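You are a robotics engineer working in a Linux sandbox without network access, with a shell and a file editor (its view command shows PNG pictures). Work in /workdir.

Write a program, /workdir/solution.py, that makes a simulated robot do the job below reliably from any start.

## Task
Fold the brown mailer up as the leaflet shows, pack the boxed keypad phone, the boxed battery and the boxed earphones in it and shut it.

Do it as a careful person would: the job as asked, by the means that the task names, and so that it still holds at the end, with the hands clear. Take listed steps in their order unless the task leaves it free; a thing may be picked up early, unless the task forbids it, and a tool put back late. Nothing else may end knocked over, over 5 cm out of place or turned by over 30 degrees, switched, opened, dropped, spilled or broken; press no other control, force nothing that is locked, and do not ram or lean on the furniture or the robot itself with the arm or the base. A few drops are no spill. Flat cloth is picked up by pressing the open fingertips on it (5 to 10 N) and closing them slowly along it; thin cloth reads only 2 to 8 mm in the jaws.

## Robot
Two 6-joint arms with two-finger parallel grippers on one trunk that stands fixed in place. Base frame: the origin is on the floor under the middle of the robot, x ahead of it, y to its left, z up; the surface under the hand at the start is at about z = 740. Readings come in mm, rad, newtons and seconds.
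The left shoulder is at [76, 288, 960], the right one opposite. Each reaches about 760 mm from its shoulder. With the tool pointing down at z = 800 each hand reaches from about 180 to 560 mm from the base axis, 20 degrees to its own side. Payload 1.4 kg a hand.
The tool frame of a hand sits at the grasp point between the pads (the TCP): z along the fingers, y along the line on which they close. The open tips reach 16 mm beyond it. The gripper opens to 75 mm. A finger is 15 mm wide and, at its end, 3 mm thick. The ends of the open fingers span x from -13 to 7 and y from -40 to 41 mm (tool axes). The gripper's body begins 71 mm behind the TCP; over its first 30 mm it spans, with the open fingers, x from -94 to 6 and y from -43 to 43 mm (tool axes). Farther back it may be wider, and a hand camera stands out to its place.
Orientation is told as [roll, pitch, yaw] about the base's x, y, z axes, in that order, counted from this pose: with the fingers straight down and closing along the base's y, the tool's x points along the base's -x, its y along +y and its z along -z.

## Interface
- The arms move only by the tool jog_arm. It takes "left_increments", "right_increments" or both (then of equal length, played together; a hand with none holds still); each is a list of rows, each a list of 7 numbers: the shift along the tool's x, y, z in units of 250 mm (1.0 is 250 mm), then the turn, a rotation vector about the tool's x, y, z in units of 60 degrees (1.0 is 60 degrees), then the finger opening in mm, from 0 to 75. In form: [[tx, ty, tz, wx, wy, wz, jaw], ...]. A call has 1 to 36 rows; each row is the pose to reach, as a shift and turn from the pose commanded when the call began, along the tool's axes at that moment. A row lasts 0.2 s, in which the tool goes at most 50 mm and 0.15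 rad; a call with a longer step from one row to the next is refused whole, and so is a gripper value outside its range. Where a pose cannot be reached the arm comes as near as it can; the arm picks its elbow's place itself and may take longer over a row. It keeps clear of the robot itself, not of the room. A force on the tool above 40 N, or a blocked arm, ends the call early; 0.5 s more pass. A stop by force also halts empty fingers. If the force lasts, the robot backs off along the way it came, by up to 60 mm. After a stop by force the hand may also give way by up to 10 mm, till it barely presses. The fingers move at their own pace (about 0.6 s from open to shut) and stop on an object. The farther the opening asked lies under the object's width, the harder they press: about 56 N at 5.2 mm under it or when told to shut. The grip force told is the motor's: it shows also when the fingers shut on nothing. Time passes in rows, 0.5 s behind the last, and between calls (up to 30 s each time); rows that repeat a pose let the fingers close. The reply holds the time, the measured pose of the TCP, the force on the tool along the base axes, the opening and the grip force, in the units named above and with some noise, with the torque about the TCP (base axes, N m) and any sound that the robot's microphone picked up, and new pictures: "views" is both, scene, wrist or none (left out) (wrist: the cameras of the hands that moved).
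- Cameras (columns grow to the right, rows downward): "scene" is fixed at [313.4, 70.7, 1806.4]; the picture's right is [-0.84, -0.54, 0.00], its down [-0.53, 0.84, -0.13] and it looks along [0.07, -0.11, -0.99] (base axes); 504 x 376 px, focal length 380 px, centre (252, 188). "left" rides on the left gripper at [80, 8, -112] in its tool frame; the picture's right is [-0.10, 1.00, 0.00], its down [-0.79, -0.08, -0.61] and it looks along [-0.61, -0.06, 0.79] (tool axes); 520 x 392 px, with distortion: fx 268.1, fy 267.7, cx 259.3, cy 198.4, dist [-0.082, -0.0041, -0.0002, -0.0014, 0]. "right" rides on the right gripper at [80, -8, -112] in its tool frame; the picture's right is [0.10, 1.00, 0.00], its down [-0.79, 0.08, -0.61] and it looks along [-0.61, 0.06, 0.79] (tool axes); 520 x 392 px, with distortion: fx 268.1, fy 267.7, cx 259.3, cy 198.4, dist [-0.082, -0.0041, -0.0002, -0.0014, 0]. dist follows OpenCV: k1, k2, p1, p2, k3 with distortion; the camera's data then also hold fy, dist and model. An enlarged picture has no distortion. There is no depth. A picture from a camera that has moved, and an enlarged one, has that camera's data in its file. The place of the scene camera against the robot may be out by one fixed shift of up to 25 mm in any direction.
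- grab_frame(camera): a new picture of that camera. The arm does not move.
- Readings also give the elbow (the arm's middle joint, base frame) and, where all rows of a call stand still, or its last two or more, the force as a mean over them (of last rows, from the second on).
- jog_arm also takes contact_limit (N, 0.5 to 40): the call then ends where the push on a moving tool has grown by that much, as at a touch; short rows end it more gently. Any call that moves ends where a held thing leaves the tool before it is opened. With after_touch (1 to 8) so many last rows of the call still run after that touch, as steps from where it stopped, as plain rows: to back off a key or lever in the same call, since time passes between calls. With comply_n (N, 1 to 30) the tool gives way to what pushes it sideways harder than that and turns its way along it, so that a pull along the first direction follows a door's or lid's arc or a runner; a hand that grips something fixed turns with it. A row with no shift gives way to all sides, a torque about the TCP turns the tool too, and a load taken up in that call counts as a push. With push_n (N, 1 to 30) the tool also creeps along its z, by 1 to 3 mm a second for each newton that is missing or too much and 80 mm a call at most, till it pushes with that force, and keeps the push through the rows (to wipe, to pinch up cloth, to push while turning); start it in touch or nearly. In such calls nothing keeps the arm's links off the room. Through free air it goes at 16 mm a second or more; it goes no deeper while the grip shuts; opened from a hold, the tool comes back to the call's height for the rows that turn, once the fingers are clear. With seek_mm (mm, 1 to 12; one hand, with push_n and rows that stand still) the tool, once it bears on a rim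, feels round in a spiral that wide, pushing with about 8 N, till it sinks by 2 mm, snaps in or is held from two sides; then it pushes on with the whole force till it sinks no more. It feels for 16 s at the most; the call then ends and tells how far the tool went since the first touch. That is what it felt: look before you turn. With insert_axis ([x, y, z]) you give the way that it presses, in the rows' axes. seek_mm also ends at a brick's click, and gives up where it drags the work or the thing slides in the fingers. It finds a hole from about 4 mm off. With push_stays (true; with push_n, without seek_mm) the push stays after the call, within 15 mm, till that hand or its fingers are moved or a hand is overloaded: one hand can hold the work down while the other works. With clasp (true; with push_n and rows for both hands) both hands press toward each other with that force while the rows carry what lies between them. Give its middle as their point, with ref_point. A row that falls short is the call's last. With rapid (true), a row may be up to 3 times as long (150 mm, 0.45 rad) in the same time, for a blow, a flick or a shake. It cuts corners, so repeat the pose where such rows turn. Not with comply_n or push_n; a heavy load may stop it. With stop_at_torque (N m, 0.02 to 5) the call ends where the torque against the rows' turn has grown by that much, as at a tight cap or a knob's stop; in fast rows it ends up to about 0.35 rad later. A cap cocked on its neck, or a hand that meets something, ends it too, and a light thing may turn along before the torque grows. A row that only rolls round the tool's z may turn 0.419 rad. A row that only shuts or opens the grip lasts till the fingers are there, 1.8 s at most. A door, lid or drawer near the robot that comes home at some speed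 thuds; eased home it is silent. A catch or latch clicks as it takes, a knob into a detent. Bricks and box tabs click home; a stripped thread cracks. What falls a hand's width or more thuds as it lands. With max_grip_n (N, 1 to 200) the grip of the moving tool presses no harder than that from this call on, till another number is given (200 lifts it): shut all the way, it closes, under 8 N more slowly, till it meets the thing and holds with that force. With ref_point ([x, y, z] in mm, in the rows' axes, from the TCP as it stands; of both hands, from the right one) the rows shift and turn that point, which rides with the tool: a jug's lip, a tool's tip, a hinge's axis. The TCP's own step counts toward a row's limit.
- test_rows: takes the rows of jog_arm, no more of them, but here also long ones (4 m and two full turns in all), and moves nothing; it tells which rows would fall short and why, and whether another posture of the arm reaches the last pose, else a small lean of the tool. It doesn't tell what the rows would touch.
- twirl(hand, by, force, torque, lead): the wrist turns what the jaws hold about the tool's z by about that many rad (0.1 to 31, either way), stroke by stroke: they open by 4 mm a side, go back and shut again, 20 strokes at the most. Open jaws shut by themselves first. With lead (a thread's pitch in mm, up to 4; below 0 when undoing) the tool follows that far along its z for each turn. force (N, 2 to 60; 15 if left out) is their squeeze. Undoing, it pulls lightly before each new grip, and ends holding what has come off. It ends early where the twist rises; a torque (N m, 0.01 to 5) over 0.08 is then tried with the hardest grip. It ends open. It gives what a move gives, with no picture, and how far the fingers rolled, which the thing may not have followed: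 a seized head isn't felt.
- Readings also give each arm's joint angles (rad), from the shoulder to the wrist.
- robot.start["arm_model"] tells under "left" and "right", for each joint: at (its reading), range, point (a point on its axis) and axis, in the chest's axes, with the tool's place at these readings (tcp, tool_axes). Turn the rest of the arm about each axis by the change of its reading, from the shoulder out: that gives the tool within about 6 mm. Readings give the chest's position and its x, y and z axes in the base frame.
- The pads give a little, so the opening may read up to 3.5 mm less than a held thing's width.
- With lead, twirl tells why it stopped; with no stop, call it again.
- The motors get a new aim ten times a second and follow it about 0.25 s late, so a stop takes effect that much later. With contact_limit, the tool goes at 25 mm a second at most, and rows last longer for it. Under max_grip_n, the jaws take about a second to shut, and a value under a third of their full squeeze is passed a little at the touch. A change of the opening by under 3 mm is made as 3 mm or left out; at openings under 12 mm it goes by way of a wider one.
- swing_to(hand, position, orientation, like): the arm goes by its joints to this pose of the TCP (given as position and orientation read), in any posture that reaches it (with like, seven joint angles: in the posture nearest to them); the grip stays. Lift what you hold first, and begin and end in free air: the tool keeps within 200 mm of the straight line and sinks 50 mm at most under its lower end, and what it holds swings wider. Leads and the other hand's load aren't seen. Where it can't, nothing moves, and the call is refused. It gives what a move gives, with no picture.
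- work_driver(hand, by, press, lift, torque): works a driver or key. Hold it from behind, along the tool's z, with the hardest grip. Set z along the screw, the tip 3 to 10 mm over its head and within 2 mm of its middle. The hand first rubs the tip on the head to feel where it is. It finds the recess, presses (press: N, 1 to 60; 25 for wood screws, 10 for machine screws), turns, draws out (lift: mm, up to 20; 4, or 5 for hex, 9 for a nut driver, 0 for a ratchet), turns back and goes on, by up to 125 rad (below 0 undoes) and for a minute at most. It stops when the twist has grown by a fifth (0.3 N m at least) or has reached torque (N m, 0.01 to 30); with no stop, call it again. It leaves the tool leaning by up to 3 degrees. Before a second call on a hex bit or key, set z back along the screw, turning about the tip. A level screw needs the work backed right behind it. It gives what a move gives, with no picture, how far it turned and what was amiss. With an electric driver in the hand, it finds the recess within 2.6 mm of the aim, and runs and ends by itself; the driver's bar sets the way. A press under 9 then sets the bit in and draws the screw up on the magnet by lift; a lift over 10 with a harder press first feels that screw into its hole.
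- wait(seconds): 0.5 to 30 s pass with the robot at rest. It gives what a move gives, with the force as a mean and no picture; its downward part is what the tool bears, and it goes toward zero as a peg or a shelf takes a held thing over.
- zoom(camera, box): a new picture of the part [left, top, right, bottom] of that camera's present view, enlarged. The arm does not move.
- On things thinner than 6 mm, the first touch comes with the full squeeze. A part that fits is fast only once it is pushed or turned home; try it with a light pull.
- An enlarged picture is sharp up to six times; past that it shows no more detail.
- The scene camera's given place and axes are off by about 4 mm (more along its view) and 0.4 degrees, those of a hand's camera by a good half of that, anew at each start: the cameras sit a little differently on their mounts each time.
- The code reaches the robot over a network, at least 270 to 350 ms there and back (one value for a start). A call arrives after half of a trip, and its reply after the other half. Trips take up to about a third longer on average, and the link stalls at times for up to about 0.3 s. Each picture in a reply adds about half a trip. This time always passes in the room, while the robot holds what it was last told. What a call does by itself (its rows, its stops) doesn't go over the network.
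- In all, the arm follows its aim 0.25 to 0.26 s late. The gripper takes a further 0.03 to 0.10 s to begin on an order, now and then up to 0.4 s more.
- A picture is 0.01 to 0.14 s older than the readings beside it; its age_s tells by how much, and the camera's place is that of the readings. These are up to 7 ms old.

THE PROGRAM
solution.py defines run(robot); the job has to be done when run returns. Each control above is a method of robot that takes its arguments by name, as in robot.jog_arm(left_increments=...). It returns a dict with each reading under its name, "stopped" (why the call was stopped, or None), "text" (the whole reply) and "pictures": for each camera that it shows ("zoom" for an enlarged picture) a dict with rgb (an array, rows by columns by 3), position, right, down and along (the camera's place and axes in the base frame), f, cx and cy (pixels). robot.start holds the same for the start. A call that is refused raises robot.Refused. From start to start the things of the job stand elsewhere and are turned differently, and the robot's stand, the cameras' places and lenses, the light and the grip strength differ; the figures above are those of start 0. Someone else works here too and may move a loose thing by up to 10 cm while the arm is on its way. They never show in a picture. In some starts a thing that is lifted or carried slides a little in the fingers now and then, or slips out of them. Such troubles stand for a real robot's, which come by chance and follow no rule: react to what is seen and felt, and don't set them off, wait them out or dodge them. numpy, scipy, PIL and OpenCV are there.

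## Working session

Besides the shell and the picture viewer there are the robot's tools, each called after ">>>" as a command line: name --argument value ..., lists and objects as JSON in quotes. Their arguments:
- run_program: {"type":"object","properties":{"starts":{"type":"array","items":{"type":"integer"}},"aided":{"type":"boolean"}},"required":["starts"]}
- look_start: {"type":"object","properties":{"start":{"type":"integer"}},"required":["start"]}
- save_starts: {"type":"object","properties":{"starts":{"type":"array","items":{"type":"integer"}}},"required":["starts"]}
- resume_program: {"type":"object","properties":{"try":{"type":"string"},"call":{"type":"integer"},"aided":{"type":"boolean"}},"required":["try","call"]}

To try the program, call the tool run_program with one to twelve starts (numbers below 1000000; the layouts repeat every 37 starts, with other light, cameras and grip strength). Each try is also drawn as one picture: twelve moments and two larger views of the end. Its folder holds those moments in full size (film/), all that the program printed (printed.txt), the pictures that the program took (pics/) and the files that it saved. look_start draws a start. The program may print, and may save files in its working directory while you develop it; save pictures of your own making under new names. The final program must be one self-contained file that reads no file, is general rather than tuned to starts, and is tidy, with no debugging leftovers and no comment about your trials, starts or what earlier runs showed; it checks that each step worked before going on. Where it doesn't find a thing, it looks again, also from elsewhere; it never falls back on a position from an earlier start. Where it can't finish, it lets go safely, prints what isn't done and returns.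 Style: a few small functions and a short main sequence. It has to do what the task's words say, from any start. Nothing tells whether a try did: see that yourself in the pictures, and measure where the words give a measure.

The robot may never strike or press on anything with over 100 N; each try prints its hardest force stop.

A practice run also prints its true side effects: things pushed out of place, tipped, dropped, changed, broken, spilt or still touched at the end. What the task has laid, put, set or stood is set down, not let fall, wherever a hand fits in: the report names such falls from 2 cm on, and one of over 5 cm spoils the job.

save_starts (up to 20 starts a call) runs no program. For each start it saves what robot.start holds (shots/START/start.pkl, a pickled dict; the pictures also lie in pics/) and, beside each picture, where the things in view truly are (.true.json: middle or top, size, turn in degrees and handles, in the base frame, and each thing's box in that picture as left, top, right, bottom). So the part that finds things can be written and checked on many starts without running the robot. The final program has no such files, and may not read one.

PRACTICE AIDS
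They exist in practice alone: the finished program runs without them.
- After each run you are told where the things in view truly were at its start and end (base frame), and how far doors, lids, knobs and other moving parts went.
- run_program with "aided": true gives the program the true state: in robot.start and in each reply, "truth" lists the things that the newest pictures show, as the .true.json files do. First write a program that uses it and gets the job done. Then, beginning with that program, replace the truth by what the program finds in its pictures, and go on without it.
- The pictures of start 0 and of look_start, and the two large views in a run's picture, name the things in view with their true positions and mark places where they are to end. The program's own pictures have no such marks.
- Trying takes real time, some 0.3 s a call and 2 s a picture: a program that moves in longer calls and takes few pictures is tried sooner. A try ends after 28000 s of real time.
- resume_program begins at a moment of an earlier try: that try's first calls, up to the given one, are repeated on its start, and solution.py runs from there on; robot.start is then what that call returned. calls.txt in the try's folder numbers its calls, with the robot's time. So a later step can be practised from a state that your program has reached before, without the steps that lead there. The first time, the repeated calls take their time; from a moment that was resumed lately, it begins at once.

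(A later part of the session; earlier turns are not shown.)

```bash
cd /workdir && ls . src dev && wc -l src/*.py && cat mk dry && cat src/a_kin.py src/b_arm.py
```

```text
.:
__pycache__
dev
dry
mk
pics
runs
shots
solution.py
src
start0

dev:
a.png
an1.py
an2.py
an3.py
an4.py
an5.py
armfit.py
armfit2.py
b.png
c1.py
c2.py
cal26.pkl
clear.py
dry.py
e1.py
e10.py
e2.py
e3.py
e4.py
e5.py
e6.py
e6b.py
e7.py
e8.py
e9.py
f_fold_old.py
fit0.py
geo.py
harness.py
hist.py
kin.py
last_x3.py
lib0.py
lib1.py
lib2.py
mont.py
o1.py
p1.py
p2.py
p3.py
plan.py
rect.py
runner.py
sc0.png
sc1.png
sc2.png
t_kin.py
tops.py
tops2.py
v1.py
v2.py
v3.py
v4.py
v5.py
v6.py
views.pkl
x1.py
x10.py
x11.py
x12.py
x13.py
x14.py
x2.py
x3.py
x4.py
x5.py
x6.py
x7.py
x8.py
x9.py

src:
a_kin.py
b_arm.py
c_box.py
d_see.py
e_job.py
f_fold.py
g_sides.py
   84 src/a_kin.py
  128 src/b_arm.py
   68 src/c_box.py
  252 src/d_see.py
  160 src/e_job.py
  249 src/f_fold.py
   53 src/g_sides.py
  994 total
#!/bin/bash
# ./mk x1 : build solution.py from an experiment
cd /workdir; cat src/*.py dev/harness.py dev/$1.py dev/runner.py > solution.py; python -m py_compile solution.py
#!/usr/bin/env python
import sys; sys.path.insert(0,'/workdir/dev')
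from dry import *
checkpoint=lambda n:None
true_angles=lambda r:{}
import builtins,dry as _d; _d.checkpoint=checkpoint
exec(compile(open('/workdir/dev/%s.py'%sys.argv[1]).read(),'x','exec'))
o=dict(a.split('=') for a in sys.argv[2:])
box=Mailer(*eval(o.get('at','440,18,-3.9')))
box.angle.update(globals().get('ASSUME',{}))
arms=DryArms(box)
PEAK={}; CAMS=[]
def EXPECT(s,f,r):
    pk=max([a[2][f] for a in s.arms.all]); return max(np.interp(pk,[0,8,14,37,64,125,160,172],[0,0,3,14,26,66,86,92]),0) if pk>s.box.angle[f] else s.box.angle[f]
class DrySight:
    def __getattr__(s,k): return lambda *a,**k:300
class DryJob(Job):
    def __init__(s): s.arms=arms; s.box=box; s.sight=DrySight(); s.scene=None
    def look(s,ways): s.move(ways); return 500
    def move(s,ways,step=40,**k): s.arms.move(ways,step)
    def follow(s,ways,*a,**k): s.arms.move(ways,9); return True
    def measure(s,ways,folds): s.move(ways); s.box.angle.update({f:EXPECT(s,f,r) for f,r in folds.items()}); s.arms.state=dict(s.box.angle); CAMS.extend(camview(s.box,k,w[-1]) for k,w in ways.items() if 'cam' in o)
    def overview(s,*a): return None
    def inside(s,P): return P[...,0]-float(o.get('edge',200))
job=DryJob()
if 'PRE' in globals(): PRE(job)
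globals()[o.get('f','main')](job)
for k,rec,_ in arms.out:
    if rec: print(k,*[t for v,t in rec.values()])
print('rows',arms.rowcount,'aims',len(arms.all))
if 'show' in o: arms.show(eval(o['show']+','),**({'views':eval(o['views'])} if 'views' in o else {}),scale=float(o.get('scale',.8)))
if 'cam' in o: mont(CAMS,'/workdir/dev/a.png',4)
"""Fold a flat mailer into a box, pack three boxed goods in it and shut it."""
import re
from dataclasses import dataclass, replace

import cv2
import numpy as np
from scipy.ndimage import map_coordinates
from scipy.spatial.transform import Rotation

TABLE = 740.0
LEFT, RIGHT = 1, -1
NAME = {LEFT: "left", RIGHT: "right"}
UP = np.array([0.0, 0.0, 1.0])


class Failed(Exception):
    """A step did not work and cannot be put right."""


def unit(v):
    return np.asarray(v, float) / np.linalg.norm(v)


def rot(vector):
    return Rotation.from_rotvec(vector).as_matrix()


def rotvec(matrix):
    return Rotation.from_matrix(matrix).as_rotvec()


def yaw(degrees):
    return rot(UP * np.radians(degrees))


def sincos(degrees):
    return np.sin(np.radians(degrees)), np.cos(np.radians(degrees))


def axes(aim, lens):
    """Tool axes: fingers along `aim`, the hand's camera on the side of `lens`."""
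    z = unit(aim)
    y = unit(np.cross(z, lens))
    return np.c_[np.cross(y, z), y, z]


# ---------------------------------------------------------------- arm kinematics

LOW = np.array([-2.583, -1.536, 0.035, -1.536, 0.035, -2.059])
HIGH = np.array([3.019, 2.059, 3.054, 1.536, 3.107, 2.059])
STIFFNESS = np.array([80, 80, 80, 10, 10, 10]) * 1e3        # N mm per rad


def forward(side, q):
    """Tool place, tool axes, and a point on and the direction of each joint's axis."""
    points = np.array([[60, 300, 919], [80, 300, 960], [80, 300, 1224], [20, 300, 1469],
                       [20, 300, 1543], [20, 300, 1543], [64, 133.7, 1543]]) * [1, side, 1]
    hinges = np.array([[0, 0, -side], [0, 1, 0], [0, 1, 0], [0, 1, 0], [-side, 0, 0], [0, 1, 0.0]])
    R, p = np.eye(3), np.zeros(3)
    for i, turn in enumerate(rot(hinges * q[:, None])):
        place = R @ points[i] + p
        hinges[i] = R @ hinges[i]
        R = R @ turn
        p, points[i] = place - R @ points[i], place
    return R @ points[6] + p, R @ [[1, 0, 0], [0, 0, -side], [0, side, 0]], points[:6], hinges


def inverse(side, p, R):
    """Joint angles for a tool pose, and how far (rad) they stay from the arm's limits."""
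    wrist = p - R @ [44, 0, 166.3] - [60, 300 * side, 960]
    bearing = np.arctan2(wrist[1], wrist[0])
    x, _, z = (rot(-bearing * UP) @ R).T
    pitch = (np.arctan2(z[0], z[2]) + 0.5) % (2 * np.pi) - 0.5
    q5 = np.arccos(np.clip(-side * z[1], -1, 1))
    x = rot([side * q5, 0, 0]) @ rot([0, -pitch, 0]) @ x
    out = np.hypot(*wrist[:2]) - 20 - 74 * np.sin(pitch)
    rise = wrist[2] - 74 * np.cos(pitch)
    stretch = (out ** 2 + rise ** 2 - 264 ** 2 - 252.24 ** 2) / (2 * 264 * 252.24)
    bend = np.arccos(np.clip(stretch, -1, 1))
    q2 = np.arctan2(out, rise) - np.arctan2(252.24 * np.sin(bend), 264 + 252.24 * np.cos(bend))
    q3 = bend + np.arctan2(60, 245)
    q = np.array([-side * bearing, q2, q3, pitch - q2 - q3, q5, np.arctan2(-x[2], x[0])])
    return q, min(*(q - LOW), *(HIGH - q), 2 * (0.97 - stretch))


# ---------------------------------------------------------------- moving the arms

TIP = (1.0, 0.0, 16.0)                                       # between the fingertips, tool axes


@dataclass
class Aim:
    """The tool's point `tip` is at `point` and presses there with `force`."""
    point: np.ndarray
    R: np.ndarray
    jaw: float
    tip: tuple = TIP
    force: np.ndarray = (0.0, 0.0, 0.0)

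    def place(self, tip):
        return self.point + self.R @ np.subtract(tip, self.tip)

    def toward(self, other, share):
        start = self.place(other.tip)
        return replace(other, point=start + share * (other.point - start),
                       R=rot(share * rotvec(other.R @ self.R.T)) @ self.R,
                       force=self.force + share * np.subtract(other.force, self.force))


class Arm:
    """One arm. `error` holds its joints' offsets (6), a shift (3) and its camera's seat (6)."""

    def __init__(self, side, reply):
        self.side, self.name, self.error = side, NAME[side], np.zeros(15)
        self.aim, self.extra = None, np.zeros(3)
        self.read(reply, True)

    def read(self, reply, halted=False):
        R = Rotation.from_euler("xyz", reply[self.name + "_orientation"]).as_matrix() * [-1, 1, -1]
        pose = np.array(reply[self.name + "_position"], float), R
        self.q = inverse(self.side, *pose)[0]
        self.width = reply[self.name + "_grip_width"]
        if halted:
            self.command = pose
            p, R = self.pose()
            self.aim = Aim(p + R @ TIP, R, self.aim.jaw if self.aim else 75)

    def pose(self):
        p, R, _, _ = forward(self.side, self.q + self.error[:6])
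        return p + self.error[6:9], R

    def tip(self):
        p, R = self.pose()
        return p + R @ self.aim.tip

    def force(self):
        """What the tip presses with, from how far the soft joints lag their command."""
        p, R, points, hinges = forward(self.side, self.q + self.error[:6])
        weight = 1 / np.array([350, 600, 600, 80, 60, 60])
        levers = np.cross(hinges, p + R @ self.aim.tip - points)
        torque = STIFFNESS * (inverse(self.side, *self.command)[0] - self.q)
        return np.linalg.lstsq(levers * weight[:, None], torque * weight, rcond=None)[0]

    def force_for(self, shift):
        """The force that would shift the tip by this much."""
        p, R, points, hinges = forward(self.side, self.q + self.error[:6])
        levers = np.cross(hinges, p + R @ self.aim.tip - points)
        return np.linalg.solve(levers.T / STIFFNESS @ levers, shift)

    def joints_for(self, aim):
        """The joint command under which the soft arm settles at the aim."""
        q, _ = inverse(self.side, aim.place((0, 0, 0)) - self.error[6:9], aim.R)
        p, R, points, hinges = forward(self.side, q)
        q = q - self.error[:6] + np.cross(hinges, p + R @ aim.tip - points) @ aim.force / STIFFNESS
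        return np.clip(q, LOW + 0.01, HIGH - 0.01)


def gap(a, b, shift, turn):
    """How many steps of the given sizes lie between two poses."""
    return int(np.ceil(max(np.linalg.norm(a[0] - b[0]) / shift, np.linalg.norm(rotvec(a[1] @ b[1].T)) / turn, 1)))


class Arms:
    def __init__(self, robot):
        self.robot, self.reply = robot, robot.start
        self.arm = {side: Arm(side, robot.start) for side in NAME}

    def __getitem__(self, side):
        return self.arm[side]

    def rows(self, ways, step):
        """Tool pose, jaw width and number of the aim ahead, row by row; the hands reach their n-th aims together."""
        rows = {side: [(*self[side].command, 0, 0)] for side in ways}
        for n in range(max(map(len, ways.values()))):
            legs = {side: (self[side].aim, way[min(n, len(way) - 1)]) for side, way in ways.items()}
            parts = max(max(gap((a.place(b.tip), a.R), (b.point, b.R), step, 0.125),
                            int(np.ceil(np.linalg.norm(np.subtract(a.force, b.force)) / 2.5))) for a, b in legs.values())
            for share in np.arange(1, parts + 1) / parts:
                ends = {side: forward(side, self[side].joints_for(a.toward(b, share)))[:2] for side, (a, b) in legs.items()}
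                count = max(gap(rows[side][-1], ends[side], 48, 0.145) for side in ways)
                for side, (p, R) in ends.items():
                    p0, R0, _, _ = rows[side][-1]
                    rows[side] += [(p0 + (p - p0) * k, rot(rotvec(R @ R0.T) * k) @ R0, legs[side][1].jaw, n)
                                   for k in np.arange(1, count + 1) / count]
            for side in ways:
                self[side].aim = legs[side][1]
        return {side: path[1:] for side, path in rows.items()}

    def move(self, ways, step=40, views="none", carrying=False):
        """Move the hands through lists of aims, `step` mm a row. False if the move was stopped.
        Card that yields between the fingers is no reason to stop, unless something is being carried."""
        rows = self.rows(ways, step)
        lead = next(iter(rows.values()))
        for first in range(0, len(lead), 36):
            increments = {}
            for side, path in rows.items():
                (p0, R0), part = self[side].command, path[first:first + 36]
                increments[NAME[side] + "_increments"] = [
                    np.r_[R0.T @ (p - p0) / 250, rotvec(R0.T @ R) / np.radians(60), jaw].tolist() for p, R, jaw, _ in part]
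                self[side].command = part[-1][:2]
            self.reply = self.robot.jog_arm(views=views if first + 36 >= len(lead) else "none", **increments)
            stopped, short = self.reply["stopped"], "out of reach" in self.reply["text"]
            aims = {side: [self[side].aim] for side in NAME}
            for side in NAME:
                self[side].read(self.reply, stopped or short and side in ways)
            yielded = re.search(r"row (\d+).*left the tool", stopped or "")
            if yielded and not carrying:
                n = lead[min(first + int(yielded[1]), len(lead)) - 1][3]
                return self.move({**aims, **{side: way[min(n, len(way) - 1):] for side, way in ways.items()}}, step, views)
            if stopped or short:
                return False
        return True
```

```bash
cd /workdir && cat src/c_box.py src/d_see.py
```

```text
# ---------------------------------------------------------------- the mailer
# Its frame: origin under the middle of the floor, x toward the lid, y to the left.
# A panel is (name, side); its points are given as they lie in the flat blank, for the left side.

CARD = 3.0
CREASES = {                                 # name: (parent, a point of the crease, way to the free edge)
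    "front": ("floor", (-59, 0), (-1, 0)), "back": ("floor", (59, 0), (1, 0)),
    "lid": ("back", (122.1, 0), (1, 0)), "tuck": ("lid", (236.6, 0), (1, 0)),
    "front ear": ("front", (0, 95), (0, 1)), "back ear": ("back", (0, 95), (0, 1)),
    "outer": ("floor", (0, 98.2), (0, 1)), "rim": ("outer", (0, 161.3), (0, 1)),
    "inner": ("rim", (0, 168.1), (0, 1)), "wing": ("lid", (0, 87), (0, 1))}
MIDDLE = {                                  # left halves of the outlines
    "floor": [(-59, 98.2), (59, 98.2)],
    "front": [(-111, 0.1), (-114, 8), (-122, 11), (-122, 95), (-59, 95)],
    "back": [(59, 95), (122.1, 95)],
    "lid": [(122.1, 87.8), (236.6, 87.8)],
    "tuck": [(236.6, 82.3), (272, 82.3), (283, 79), (290, 73), (293, 64)]}
SIDED = {
    "front ear": [(-62, 95), (-119.5, 95), (-119, 122.7), (-104, 149.5), (-62, 149.5)],
    "back ear": [(62, 95), (62, 149.5), (104, 149.5), (119, 122.7), (119.5, 95)],
    "outer": [(-60.5, 98.2), (-60.5, 161.3), (60.5, 161.3), (60.5, 98.2)],
    "rim": [(-56.4, 161.3), (-56.4, 168.1), (56.4, 168.1), (56.4, 161.3)],
    "inner": [(-56.2, 168.1), (-53.5, 229), (-43, 229), (-41, 231), (-21, 231), (-19, 229),
              (19, 229), (21, 231), (41, 231), (43, 229), (53.5, 229), (56.2, 168.1)],
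    "wing": [(123, 87), (125, 95), (131, 106), (145, 122.3), (158.5, 132.3), (172.6, 140.7), (211, 140.7), (229.7, 87)]}
OUTLINES = {(name, 0): np.array(half + [(x, -y) for x, y in half[::-1]]) for name, half in MIDDLE.items()}
OUTLINES.update({(name, side): np.array(points)[::side] * [1, side] for name, points in SIDED.items() for side in NAME})


class Mailer:
    """Where the mailer stands and how far (degrees) each crease is folded."""

    def __init__(self, x, y, heading):
        self.place, self.heading = np.array([x, y, TABLE]), heading
        self.angle = {panel: 0.0 for panel in OUTLINES if panel[0] != "floor"}

    def folded(self, angles):
        """The mailer as it would be with some creases at other angles."""
        other = Mailer(*self.place[:2], self.heading)
        other.angle = {**self.angle, **angles}
        return other

    def frame(self, name, side=0):
        """Turn and shift that take a panel from the flat blank to its place in the mailer's frame."""
        if name == "floor":
            return np.eye(3), np.zeros(3)
        parent, (x, y), (dx, dy) = CREASES[name]
        side *= name in SIDED
        R, p = self.frame(parent, side)
        pivot = np.array([x, y * side, CARD / 2])
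        turn = rot(np.radians(self.angle[name, side]) * np.array([dy * side, -dx, 0.0]))
        return R @ turn, p + R @ (pivot - turn @ pivot)

    def aim(self, side, point, lean=(0, 0), twist=0, jaw=0, force=(0, 0, 0), tip=TIP, on="floor", roll=0):
        """An aim for a hand, told as for the left one. Point and force ride on the panel `on`;
        the hand is twisted about the upright, its fingers lean toward x and y, and it rolls about y (degrees)."""
        mirror, world = np.array([1, side, 1]), yaw(self.heading)
        R, p = self.frame(on, side)
        tool = rot(np.radians([0, roll, 0])) @ rot(np.radians([lean[1] * side, -lean[0], 0])) @ yaw(twist * side) * [-1, 1, -1]
        return Aim(self.place + world @ (R @ (point * mirror) + p), world @ tool, jaw,
                   tuple(tip * mirror), world @ R @ (force * mirror))

    def local(self, side, point, on="floor"):
        """A point of the room in the terms of `aim`."""
        R, p = self.frame(on, side)
        return R.T @ (yaw(-self.heading) @ (point - self.place) - p) * [1, side, 1]


# ---------------------------------------------------------------- seeing

PANELS = list(OUTLINES)
FOLDS = PANELS[1:]
PATTERN = np.full((600, 600), -1, np.int8)                   # the flat blank, 1 px a mm: which panel is where
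for number, outline in enumerate(OUTLINES.values()):
    cv2.fillPoly(PATTERN, [np.int32((outline + 300) * 16)], number, shift=4)


def border(outline, step=4):
    """Points along the sides of an outline, and the way out of it at each."""
    area = cv2.contourArea(np.float32(outline), True)
    points, ways = [], []
    for a, b in zip(outline, np.roll(outline, -1, 0)):
        along = unit(b - a)
        for s in np.arange(2.5, np.linalg.norm(b - a) - 2, step):
            points.append([*(a + s * along), CARD / 2])
            ways.append(np.sign(area) * np.array([along[1], -along[0], 0]))
    return np.array(points), np.array(ways)


BORDERS = [border(outline) for outline in OUTLINES.values()]


class View:
    """A picture. R and p are its camera's axes and place as now believed."""

    def __init__(self, picture, arm=None):
        self.lens, self.arm = picture, arm
        self.R, self.p = np.c_[picture["right"], picture["down"], picture["along"]], np.array(picture["position"])
        self.told = self.R, self.p
        if arm:
            self.q = arm.q
            p, R, _, _ = forward(arm.side, arm.q)
            self.told = R.T @ self.R, R.T @ (self.p - p)
        self.rgb = cv2.GaussianBlur(np.float32(picture["rgb"]), (0, 0), 0.8) + 4
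        red, blue = self.rgb[..., 0], self.rgb[..., 2]
        self.warmth, self.brown = np.log(red / blue), red - 0.85 * blue

    def pose(self, error):
        """The camera's axes and place, given the errors of its mount."""
        R, p = self.told
        R, p = rot(error[-3:]) @ R, p + error[-6:-3]
        if self.arm:
            place, tool, _, _ = forward(self.arm.side, self.q + error[:6])
            R, p = tool @ R, tool @ p + place + error[6:9]
        return R, p

    def project(self, points):
        """Rows and columns at which points of the room show."""
        lens = self.lens
        x, y, z = np.moveaxis((points - self.p) @ self.R, -1, 0)
        x, y = x / np.maximum(z, 1e-3), y / np.maximum(z, 1e-3)
        k1, k2, p1, p2, _ = lens.get("dist", np.zeros(5))
        r = np.minimum(x * x + y * y, 2.5)
        gain = 1 + k1 * r + k2 * r * r
        column = (x * gain + 2 * p1 * x * y + p2 * (r + 2 * x * x)) * lens["f"] + lens["cx"] - 0.5
        row = (y * gain + 2 * p2 * x * y + p1 * (r + 2 * y * y)) * lens.get("fy", lens["f"]) + lens["cy"] - 0.5
        return row, column

    def sample(self, image, points):
        return map_coordinates(image, self.project(points), order=1, cval=np.nan)

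    def edges(self, points, ways, reach):
        """How many `ways` (a pixel each) from each point the card ends and the table begins, else nan."""
        steps = np.arange(-reach - 4, reach + 4.1, 0.5)
        line = points[:, None] + steps[:, None] * ways[:, None]
        brown, warmth = self.sample(self.brown, line), self.sample(self.warmth, line)
        drop = brown[:, 4:-12] - brown[:, 12:-4]
        inside, beyond = warmth[:, 2:-14], np.minimum(warmth[:, 16:], warmth[:, 12:-4])
        drop[~((inside > 0.25) & (inside - beyond > 0.42) & (drop > 0.4 * brown[:, 2:-14]))] = 0
        best = np.argmax(drop * (1 - 0.3 * abs(steps[8:-8]) / reach), 1)
        near = best[:, None] + np.arange(3, 14)
        slope = np.maximum(np.take_along_axis(brown, near - 1, 1) - np.take_along_axis(brown, near + 1, 1), 0) ** 2
        found = (slope * steps[near]).sum(1) / (slope.sum(1) + 1e-9)
        return np.where(drop.max(1) > 8, found, np.nan)


def silhouette(box, view):
    """Points of the room where the mailer should end in a view, a pixel's way outward there, and their panels."""
    world = yaw(box.heading)
    frames = [(world @ R, world @ p + box.place) for R, p in (box.frame(*panel) for panel in PANELS)]
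    parts = []
    for number, ((R, p), (flat, out)) in enumerate(zip(frames, BORDERS)):
        points, out = flat @ R.T + p, out @ R.T
        facing = (view.p - points[0]) @ R[:, 2]
        points = points + np.sign(facing) * R[:, 2] * CARD / 2
        rays = points - view.p
        far = np.linalg.norm(rays, axis=1, keepdims=True)
        ways = np.cross(np.cross(out, R[:, 2]), rays)
        ways *= np.sign((ways * out).sum(1, keepdims=True)) * far / np.linalg.norm(ways, axis=1, keepdims=True) / view.lens["f"]
        keep = abs(facing) > 0.12 * far[:, 0]
        parts.append((points[keep], ways[keep], np.full(keep.sum(), number)))
    points, ways, owners = map(np.concatenate, zip(*parts))
    size = np.linalg.norm(ways, axis=1, keepdims=True)
    free = np.ones(len(points), bool)
    for number, (R, p) in enumerate(frames):
        eye = R.T @ (view.p - p)
        for margin in (3.5, 7):
            rays = (points + ways * np.maximum(margin / size, margin) - view.p) @ R
            depth = (CARD / 2 - eye[2]) / (rays[:, 2] + 1e-9)
            x, y = np.clip(eye[:2] + depth[:, None] * rays[:, :2] + 300.5, 0, 599).astype(int).T
            free &= (PATTERN[y, x] != number) | (depth < 0) | (owners == number)
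    return points[free], ways[free], owners[free]


def agreement(box, view):
    """How much card, less table, a view shows where the mailer would be."""
    mask = np.zeros(view.brown.shape, np.uint8)
    for panel, (flat, _) in zip(PANELS, BORDERS):
        R, p = box.frame(*panel)
        rows, columns = view.project((flat[::2] @ R.T + p) @ yaw(box.heading).T + box.place)
        cv2.fillPoly(mask, [np.int32(np.clip(np.c_[columns, rows], -2000, 2000))], 1)
    return np.clip((view.warmth[mask > 0] - 0.15) / 0.3, -1, 1).sum()


GRID = np.stack(np.meshgrid(np.arange(-100, 1100, 4.0), np.arange(-900, 900, 4.0), [TABLE], indexing="ij"), -1)[:, :, 0]


def find_blank(view):
    """Place and heading at which a flat blank stands out best from the table in a view."""
    warmth = np.float32(np.clip(np.nan_to_num(view.sample(view.warmth, GRID)), -0.3, 0.7))
    around = np.stack(np.meshgrid(*[np.arange(-80, 81) * 4.0] * 2, [0], indexing="ij"), -1)[:, :, 0]
    best = (-np.inf,)
    for heading in range(-180, 180, 3):
        x, y, _ = np.moveaxis(np.clip(around @ yaw(heading) + 300.5, 0, 599).astype(int), -1, 0)
        card = np.uint8(PATTERN[y, x] >= 0)
        inner, outer = card - cv2.erode(card, np.ones((15, 15))), cv2.dilate(card, np.ones((11, 11))) - card
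        kernel = card / card.sum() + inner / inner.sum() - 2.0 * outer / outer.sum()
        score = cv2.filter2D(warmth, -1, np.float32(kernel))[60:220, 100:350]
        i, j = np.unravel_index(score.argmax(), score.shape)
        best = max(best, (score[i, j], *GRID[i + 60, j + 100, :2], heading))
    return best[1:]


def carries(fold, panel):
    """Whether a panel moves when a crease is folded."""
    while panel[0] != "floor" and panel != fold:
        parent = CREASES[panel[0]][0]
        panel = parent, panel[1] * (parent in SIDED)
    return panel == fold


CARRIES = np.array([[carries(fold, panel) for fold in FOLDS] for panel in PANELS])
POSE, ANGLES, JITTER = np.arange(3), 3 + np.arange(len(FOLDS)), np.arange(-6, 0)
MOUNT = {"left": ANGLES[-1] + 1 + np.arange(15), "right": ANGLES[-1] + 16 + np.arange(15), "scene": np.arange(-12, -6)}
ARM_SPREAD = [0.03, 0.02, 0.02, 0.07, 0.04, 0.04, 8, 8, 4, 2, 2, 2, 0.006, 0.006, 0.006]


class Sight:
    """One filter for all that pictures tell: the mailer's place and creases, and the errors of arms and cameras."""

    def __init__(self, arms, box):
        self.arms, self.box = arms, box
        spread = np.r_[25, 25, 3, np.zeros(len(FOLDS)), ARM_SPREAD, ARM_SPREAD, 15, 15, 15, 0.008, 0.008, 0.008, np.zeros(6)]
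        self.state, self.doubt = np.zeros(len(spread)), np.diag(spread ** 2)

    def unsettle(self, index, spread):
        """Forget what was known of these parts of the state."""
        self.doubt[index, :] = self.doubt[:, index] = 0
        self.doubt[index, index] = np.square(spread)

    def gather(self):
        box = self.box
        return np.r_[box.place[:2], box.heading, [box.angle[fold] for fold in FOLDS], self.state[ANGLES[-1] + 1:-6], np.zeros(6)]

    def adopt(self, state, view=None):
        self.state = state
        self.box.place[:2], self.box.heading = state[:2], state[2]
        self.box.angle.update(zip(FOLDS, state[ANGLES]))
        for arm in self.arms.arm.values():
            arm.error = state[MOUNT[arm.name]]
        if view:
            R, p = view.pose(state[self.mount(view)])
            view.R, view.p = rot(state[-3:]) @ R, p + state[-6:-3]

    def mount(self, view):
        return MOUNT[view.arm.name if view.arm else "scene"]

    def slopes(self, view, points, ways, owners):
        """How many pixels each edge point moves outward as each part of the state grows."""
        box, normal = self.box, ways / (ways ** 2).sum(1, keepdims=True)
        J = np.zeros((len(points), len(self.state)))
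        J[:, :2], J[:, 2] = normal[:, :2], np.cross(points - box.place, normal)[:, 2] * np.pi / 180
        for n, (name, side) in enumerate(FOLDS):
            (R, p), (_, (x, y), (dx, dy)) = box.frame(name, side), CREASES[name]
            pivot = box.place + yaw(box.heading) @ (R @ [x, y * side, CARD / 2] + p)
            axis = yaw(box.heading) @ R @ [dy * side, -dx, 0]
            J[:, ANGLES[n]] = CARRIES[owners, n] * (np.cross(points - pivot, normal) @ axis) * np.pi / 180
        J[:, JITTER] = -np.c_[normal, np.cross(points - view.p, normal)]
        error = self.state[self.mount(view)]
        R0, p0 = view.pose(error)
        for index, nudge in zip(self.mount(view), np.eye(len(error)) * 1e-4):
            R, p = view.pose(error + nudge)
            J[:, index] = J[:, JITTER] @ np.r_[p - p0, rotvec(R @ R0.T)] / 1e-4
        return J

    def search(self, views, folds):
        """Learn from views after the mailer may have shifted and these creases may stand anywhere in their ranges."""
        self.unsettle(POSE, [15, 15, 6])
        angles = ANGLES[[FOLDS.index(fold) for fold in folds]]
        self.unsettle(angles, 8)
        state, doubt = self.gather(), self.doubt.copy()
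        for view in views:
            self.adopt(state, view)

        def score(state):
            self.adopt(state)
            return sum(agreement(self.box, view) for view in views)
        moves = np.eye(len(state))
        for size in (12, 12, 6, 6, 3):
            for index, (low, high) in zip(angles, folds.values()):
                state = max((state + (angle - state[index]) * moves[index] for angle in np.arange(low, high + 1, 3.0)), key=score)
            for move in moves[POSE] * [[size], [size], [size / 2]]:
                state = max((state + steps * move for steps in (0, -1, 1, -2, 2)), key=score)
        self.adopt(state)
        for reach in (14, 6):
            self.doubt = doubt.copy()
            self.state[ANGLES[-1] + 1:] = state[ANGLES[-1] + 1:]
            seen = sum(self.fit(view, reach) for view in views)
        return seen

    def fit(self, view, widest=45):
        """Learn from a view. Gives how many edge points agree with the mailer as it is then believed."""
        self.unsettle(JITTER, np.repeat([0.6, 0.003], 3))
        prior = self.gather()
        self.adopt(prior, view)
        reach, doubt = None, self.doubt
        for _ in range(12):
            points, ways, owners = silhouette(self.box, view)
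            J = self.slopes(view, points, ways, owners)
            if reach is None:
                reach = min(2.5 * np.sqrt(np.percentile(((J @ doubt) * J).sum(1), 80)), widest)
            reach = max(int(reach), 3)
            miss = view.edges(points, ways, reach)
            J, miss = J[np.isfinite(miss)], miss[np.isfinite(miss)]
            target, left = miss + J @ (self.state - prior), miss
            for _ in range(4):
                scale = max(reach / 5, 0.8)
                weight = 1 / (1 + (left / scale) ** 2) ** 2 / scale ** 2
                doubt = np.linalg.solve(np.eye(len(prior)) + self.doubt @ (J.T * weight) @ J, self.doubt)
                change = doubt @ J.T @ (weight * target)
                left = target - J @ change
            self.adopt(prior + change, view)
            if reach == 3 and np.sqrt(np.mean((left - miss) ** 2)) < 0.15:
                break
            reach *= 0.7
        self.doubt = (doubt + doubt.T) / 2
        self.left, self.found = left, len(points)
        return int((abs(left) < 1).sum())
```

```bash
cd /workdir && cat src/e_job.py
```

```text
# ---------------------------------------------------------------- the work place

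class Job:
    """The robot's arms and sight, and the mailer."""

    def __init__(self, robot):
        self.robot, self.arms = robot, Arms(robot)
        self.scene = View(robot.start["pictures"]["scene"])
        self.box = Mailer(*find_blank(self.scene))
        self.sight = Sight(self.arms, self.box)

    def move(self, ways, step=40, steady=False, **options):
        for side in ways:
            self.arms[side].extra = self.arms[side].extra * steady
        if not self.arms.move(ways, step, **options):
            raise Failed("an arm met something unforeseen")

    def follow(self, ways, firm, step=9, most=12, slack=4):
        """Move in short steps; the `firm` hands make up for their lag, with up to `most` N. False if they cannot."""
        arms = self.arms
        last = {side: replace(arms[side].aim, force=arms[side].aim.force - arms[side].extra) for side in ways}
        for n in range(max(map(len, ways.values()))):
            goal = {side: way[min(n, len(way) - 1)] for side, way in ways.items()}
            parts = max(gap((last[side].place(aim.tip), last[side].R), (aim.point, aim.R), step, 0.25) for side, aim in goal.items())
            for share in np.arange(1, parts + 1) / parts:
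                aims = {side: last[side].toward(aim, share) for side, aim in goal.items()}
                for _ in range(4):
                    self.move({side: [replace(aim, force=aim.force + arms[side].extra)] for side, aim in aims.items()}, step / 2, steady=True)
                    lag = {side: aims[side].point - arms[side].tip() for side in firm}
                    for side in firm:
                        force = arms[side].aim.force + 0.8 * arms[side].force_for(lag[side])
                        arms[side].extra = force * min(1, most / np.linalg.norm(force)) - aims[side].force
                    if max(map(np.linalg.norm, lag.values())) < slack:
                        break
                if max(map(np.linalg.norm, lag.values())) > 4 * slack:
                    return False
            last = goal
        return True

    def views(self, ways):
        """Move the hands and take their cameras' pictures once they are at rest."""
        self.move({side: way + way[-1:] * 2 for side, way in ways.items()}, views="wrist")
        return [View(self.arms.reply["pictures"][NAME[side]], self.arms[side]) for side in ways]

    def look(self, ways):
        return sum(map(self.sight.fit, self.views(ways)))

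    def measure(self, ways, folds):
        """Find the mailer, and the angles of these creases within their ranges, from the ends of the ways."""
        if self.sight.search(self.views(ways), folds) < 40:
            raise Failed("the mailer is not where it was")

    def overview(self, middle, radius):
        """An enlarged view by the scene camera of the room around a point."""
        self.sight.adopt(self.sight.gather(), self.scene)
        rows, columns = self.scene.project(middle + radius * np.r_[np.eye(3)[:2], -np.eye(3)[:2]])
        height, width = self.scene.brown.shape
        half = np.hypot(rows[0] - rows[2], columns[0] - columns[2]) / 2 * np.array([width / height, 1])
        centre = np.array([columns.mean(), rows.mean()])
        box = np.clip([centre - half, centre + half], 0, [width, height]).ravel()
        view = View(self.robot.zoom(camera="scene", box=[int(edge) for edge in box])["pictures"]["zoom"])
        self.sight.adopt(self.sight.gather(), view)
        return view


def parked(side, height=160):
    return Aim(np.array([270, 330.0 * side, TABLE + height]), yaw(0) * [-1, 1, -1], 0)


LOOKOUTS = [((-60, 170, 120), (0, -15), 0), ((70, 140, 80), (10, -55), 10), ((30, 110, 80), (0, -68), 0),
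            ((-50, 130, 150), (20, -10), 20), ((20, 130, 90), (40, -10), -90), ((40, 120, 90), (30, 0), 0)]


def calibrate(job):
    """Learn the arms' errors by viewing the flat blank in many postures."""
    seen = job.sight.fit(job.scene)
    for side in NAME:
        seen += job.sight.fit(View(job.robot.start["pictures"][NAME[side]], job.arms[side]))
    job.look({side: [parked(side, 200)] for side in NAME})
    job.sight.fit(job.overview(job.box.place, 300))
    around = Mailer(400, 0, 0)
    seen = [job.look({side: [around.aim(side, *lookout)] for side in NAME}) for lookout in LOOKOUTS]
    if np.median(seen) < 150:
        raise Failed("the mailer is not to be found")


PIVOT = np.array([50.0, 0, 0])                               # middle of the least circle around the blank
SPOTS = np.array([(x, y, 0) for x in range(-105, 290, 20) for y in range(-210, 211, 20)
                  if (PATTERN[y + 286:y + 315, x + 286:x + 315] >= 0).mean() > 0.93])


def between(start, goal, share):
    """The blank on its way from one place to another."""
    heading = start.heading + share * ((goal.heading - start.heading + 180) % 360 - 180)
    a, b = (box.place + yaw(box.heading) @ PIVOT for box in (start, goal))
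    return Mailer(*(a + share * (b - a) - yaw(heading) @ PIVOT)[:2], heading)


def pins(job, stages):
    """Two spots far apart on the blank that the left and the right hand can follow through the stages."""
    paths = np.array([box.place + SPOTS @ yaw(box.heading).T for box in stages])
    ease = {}
    for side in NAME:
        reach = np.linalg.norm(paths[..., :2] - [60, 300 * side], axis=2)
        ease[side] = np.minimum(np.minimum(reach - 240, 490 - reach), job.inside(paths) - 15).min(0)
    apart = np.linalg.norm(SPOTS[:, None] - SPOTS, axis=2)
    aside = (paths[:, :, None, 1] - paths[:, None, :, 1]).min(0) - 150
    ease = np.minimum(np.minimum(ease[LEFT][:, None], ease[RIGHT]), aside)
    score = np.where(ease > 0, np.minimum(apart, 330) + np.minimum(ease, 30), 0)
    left, right = np.unravel_index(score.argmax(), score.shape)
    return {LEFT: SPOTS[left], RIGHT: SPOTS[right]} if score.max() > 220 else None


def drag(job, stages, spots, press=7.0):
    """Two fingertips press on spots of the flat card and take it through the stages."""
    box, ways = job.box, {}
    for side, spot in spots.items():
        path = np.array([stage.place + yaw(stage.heading) @ spot for stage in stages]) + 4 * UP
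        pulls = [(press * 0.42 + 0.2) * unit(step) for step in np.gradient(path, axis=0) + 1e-6]
        tool = Mailer(0, 0, 0).aim(side, (0, 0, 0), (10, -10), -30).R
        down = [(path[0] + 50 * UP, 0 * UP), (path[0] + 10 * UP, 0 * UP), (path[0], -UP), (path[0], -press * UP)]
        along = [(point, pull - press * UP) for point, pull in zip(path, pulls)]
        up = [(path[-1], -press * UP), (path[-1], -press * UP), (path[-1] + 5 * UP, 0 * UP), (path[-1] + 50 * UP, 0 * UP)]
        ways[side] = [Aim(point, tool, 0, TIP, force) for point, force in down + along + up]
    job.move({side: way[:2] for side, way in ways.items()})
    job.move({side: way[2:] for side, way in ways.items()}, 14)
    box.place, box.heading = stages[-1].place, stages[-1].heading


def stroke(job, goal):
    """Drag the blank as far toward the goal as the hands can follow it in one go."""
    for share in (1, 0.7, 0.5, 0.35, 0.25, 0.15):
        stages = [between(job.box, goal, part) for part in np.linspace(0, share, 9)]
        spots = pins(job, stages) if abs(stages[-1].heading - job.box.heading) < 70 else None
        if spots:
            return drag(job, stages, spots)
    raise Failed("the mailer lies out of reach")


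def find_again(job):
    """Find the flat blank anew, with the hands out of the way."""
    box = job.box
    job.move({side: [parked(side)] for side in NAME})
    view = job.overview(box.place, 380)
    box.place[0], box.place[1], box.heading = find_blank(view)
    job.sight.unsettle(POSE, [5, 5, 2])
    if job.sight.fit(view) < 80:
        raise Failed("the mailer is not to be found")


def place_blank(job, goal):
    box = job.box
    for _ in range(10):
        if np.linalg.norm(goal.place - box.place) < 12 and abs((goal.heading - box.heading + 180) % 360 - 180) < 4:
            return
        stroke(job, goal)
        meant = box.place.copy(), box.heading; find_again(job); note('drag meant %s %.0f saw %s %.1f' % (fmt(meant[0][:2]), meant[1], fmt(box.place[:2], 1), box.heading))
    raise Failed("the mailer does not slide to the work place")
```

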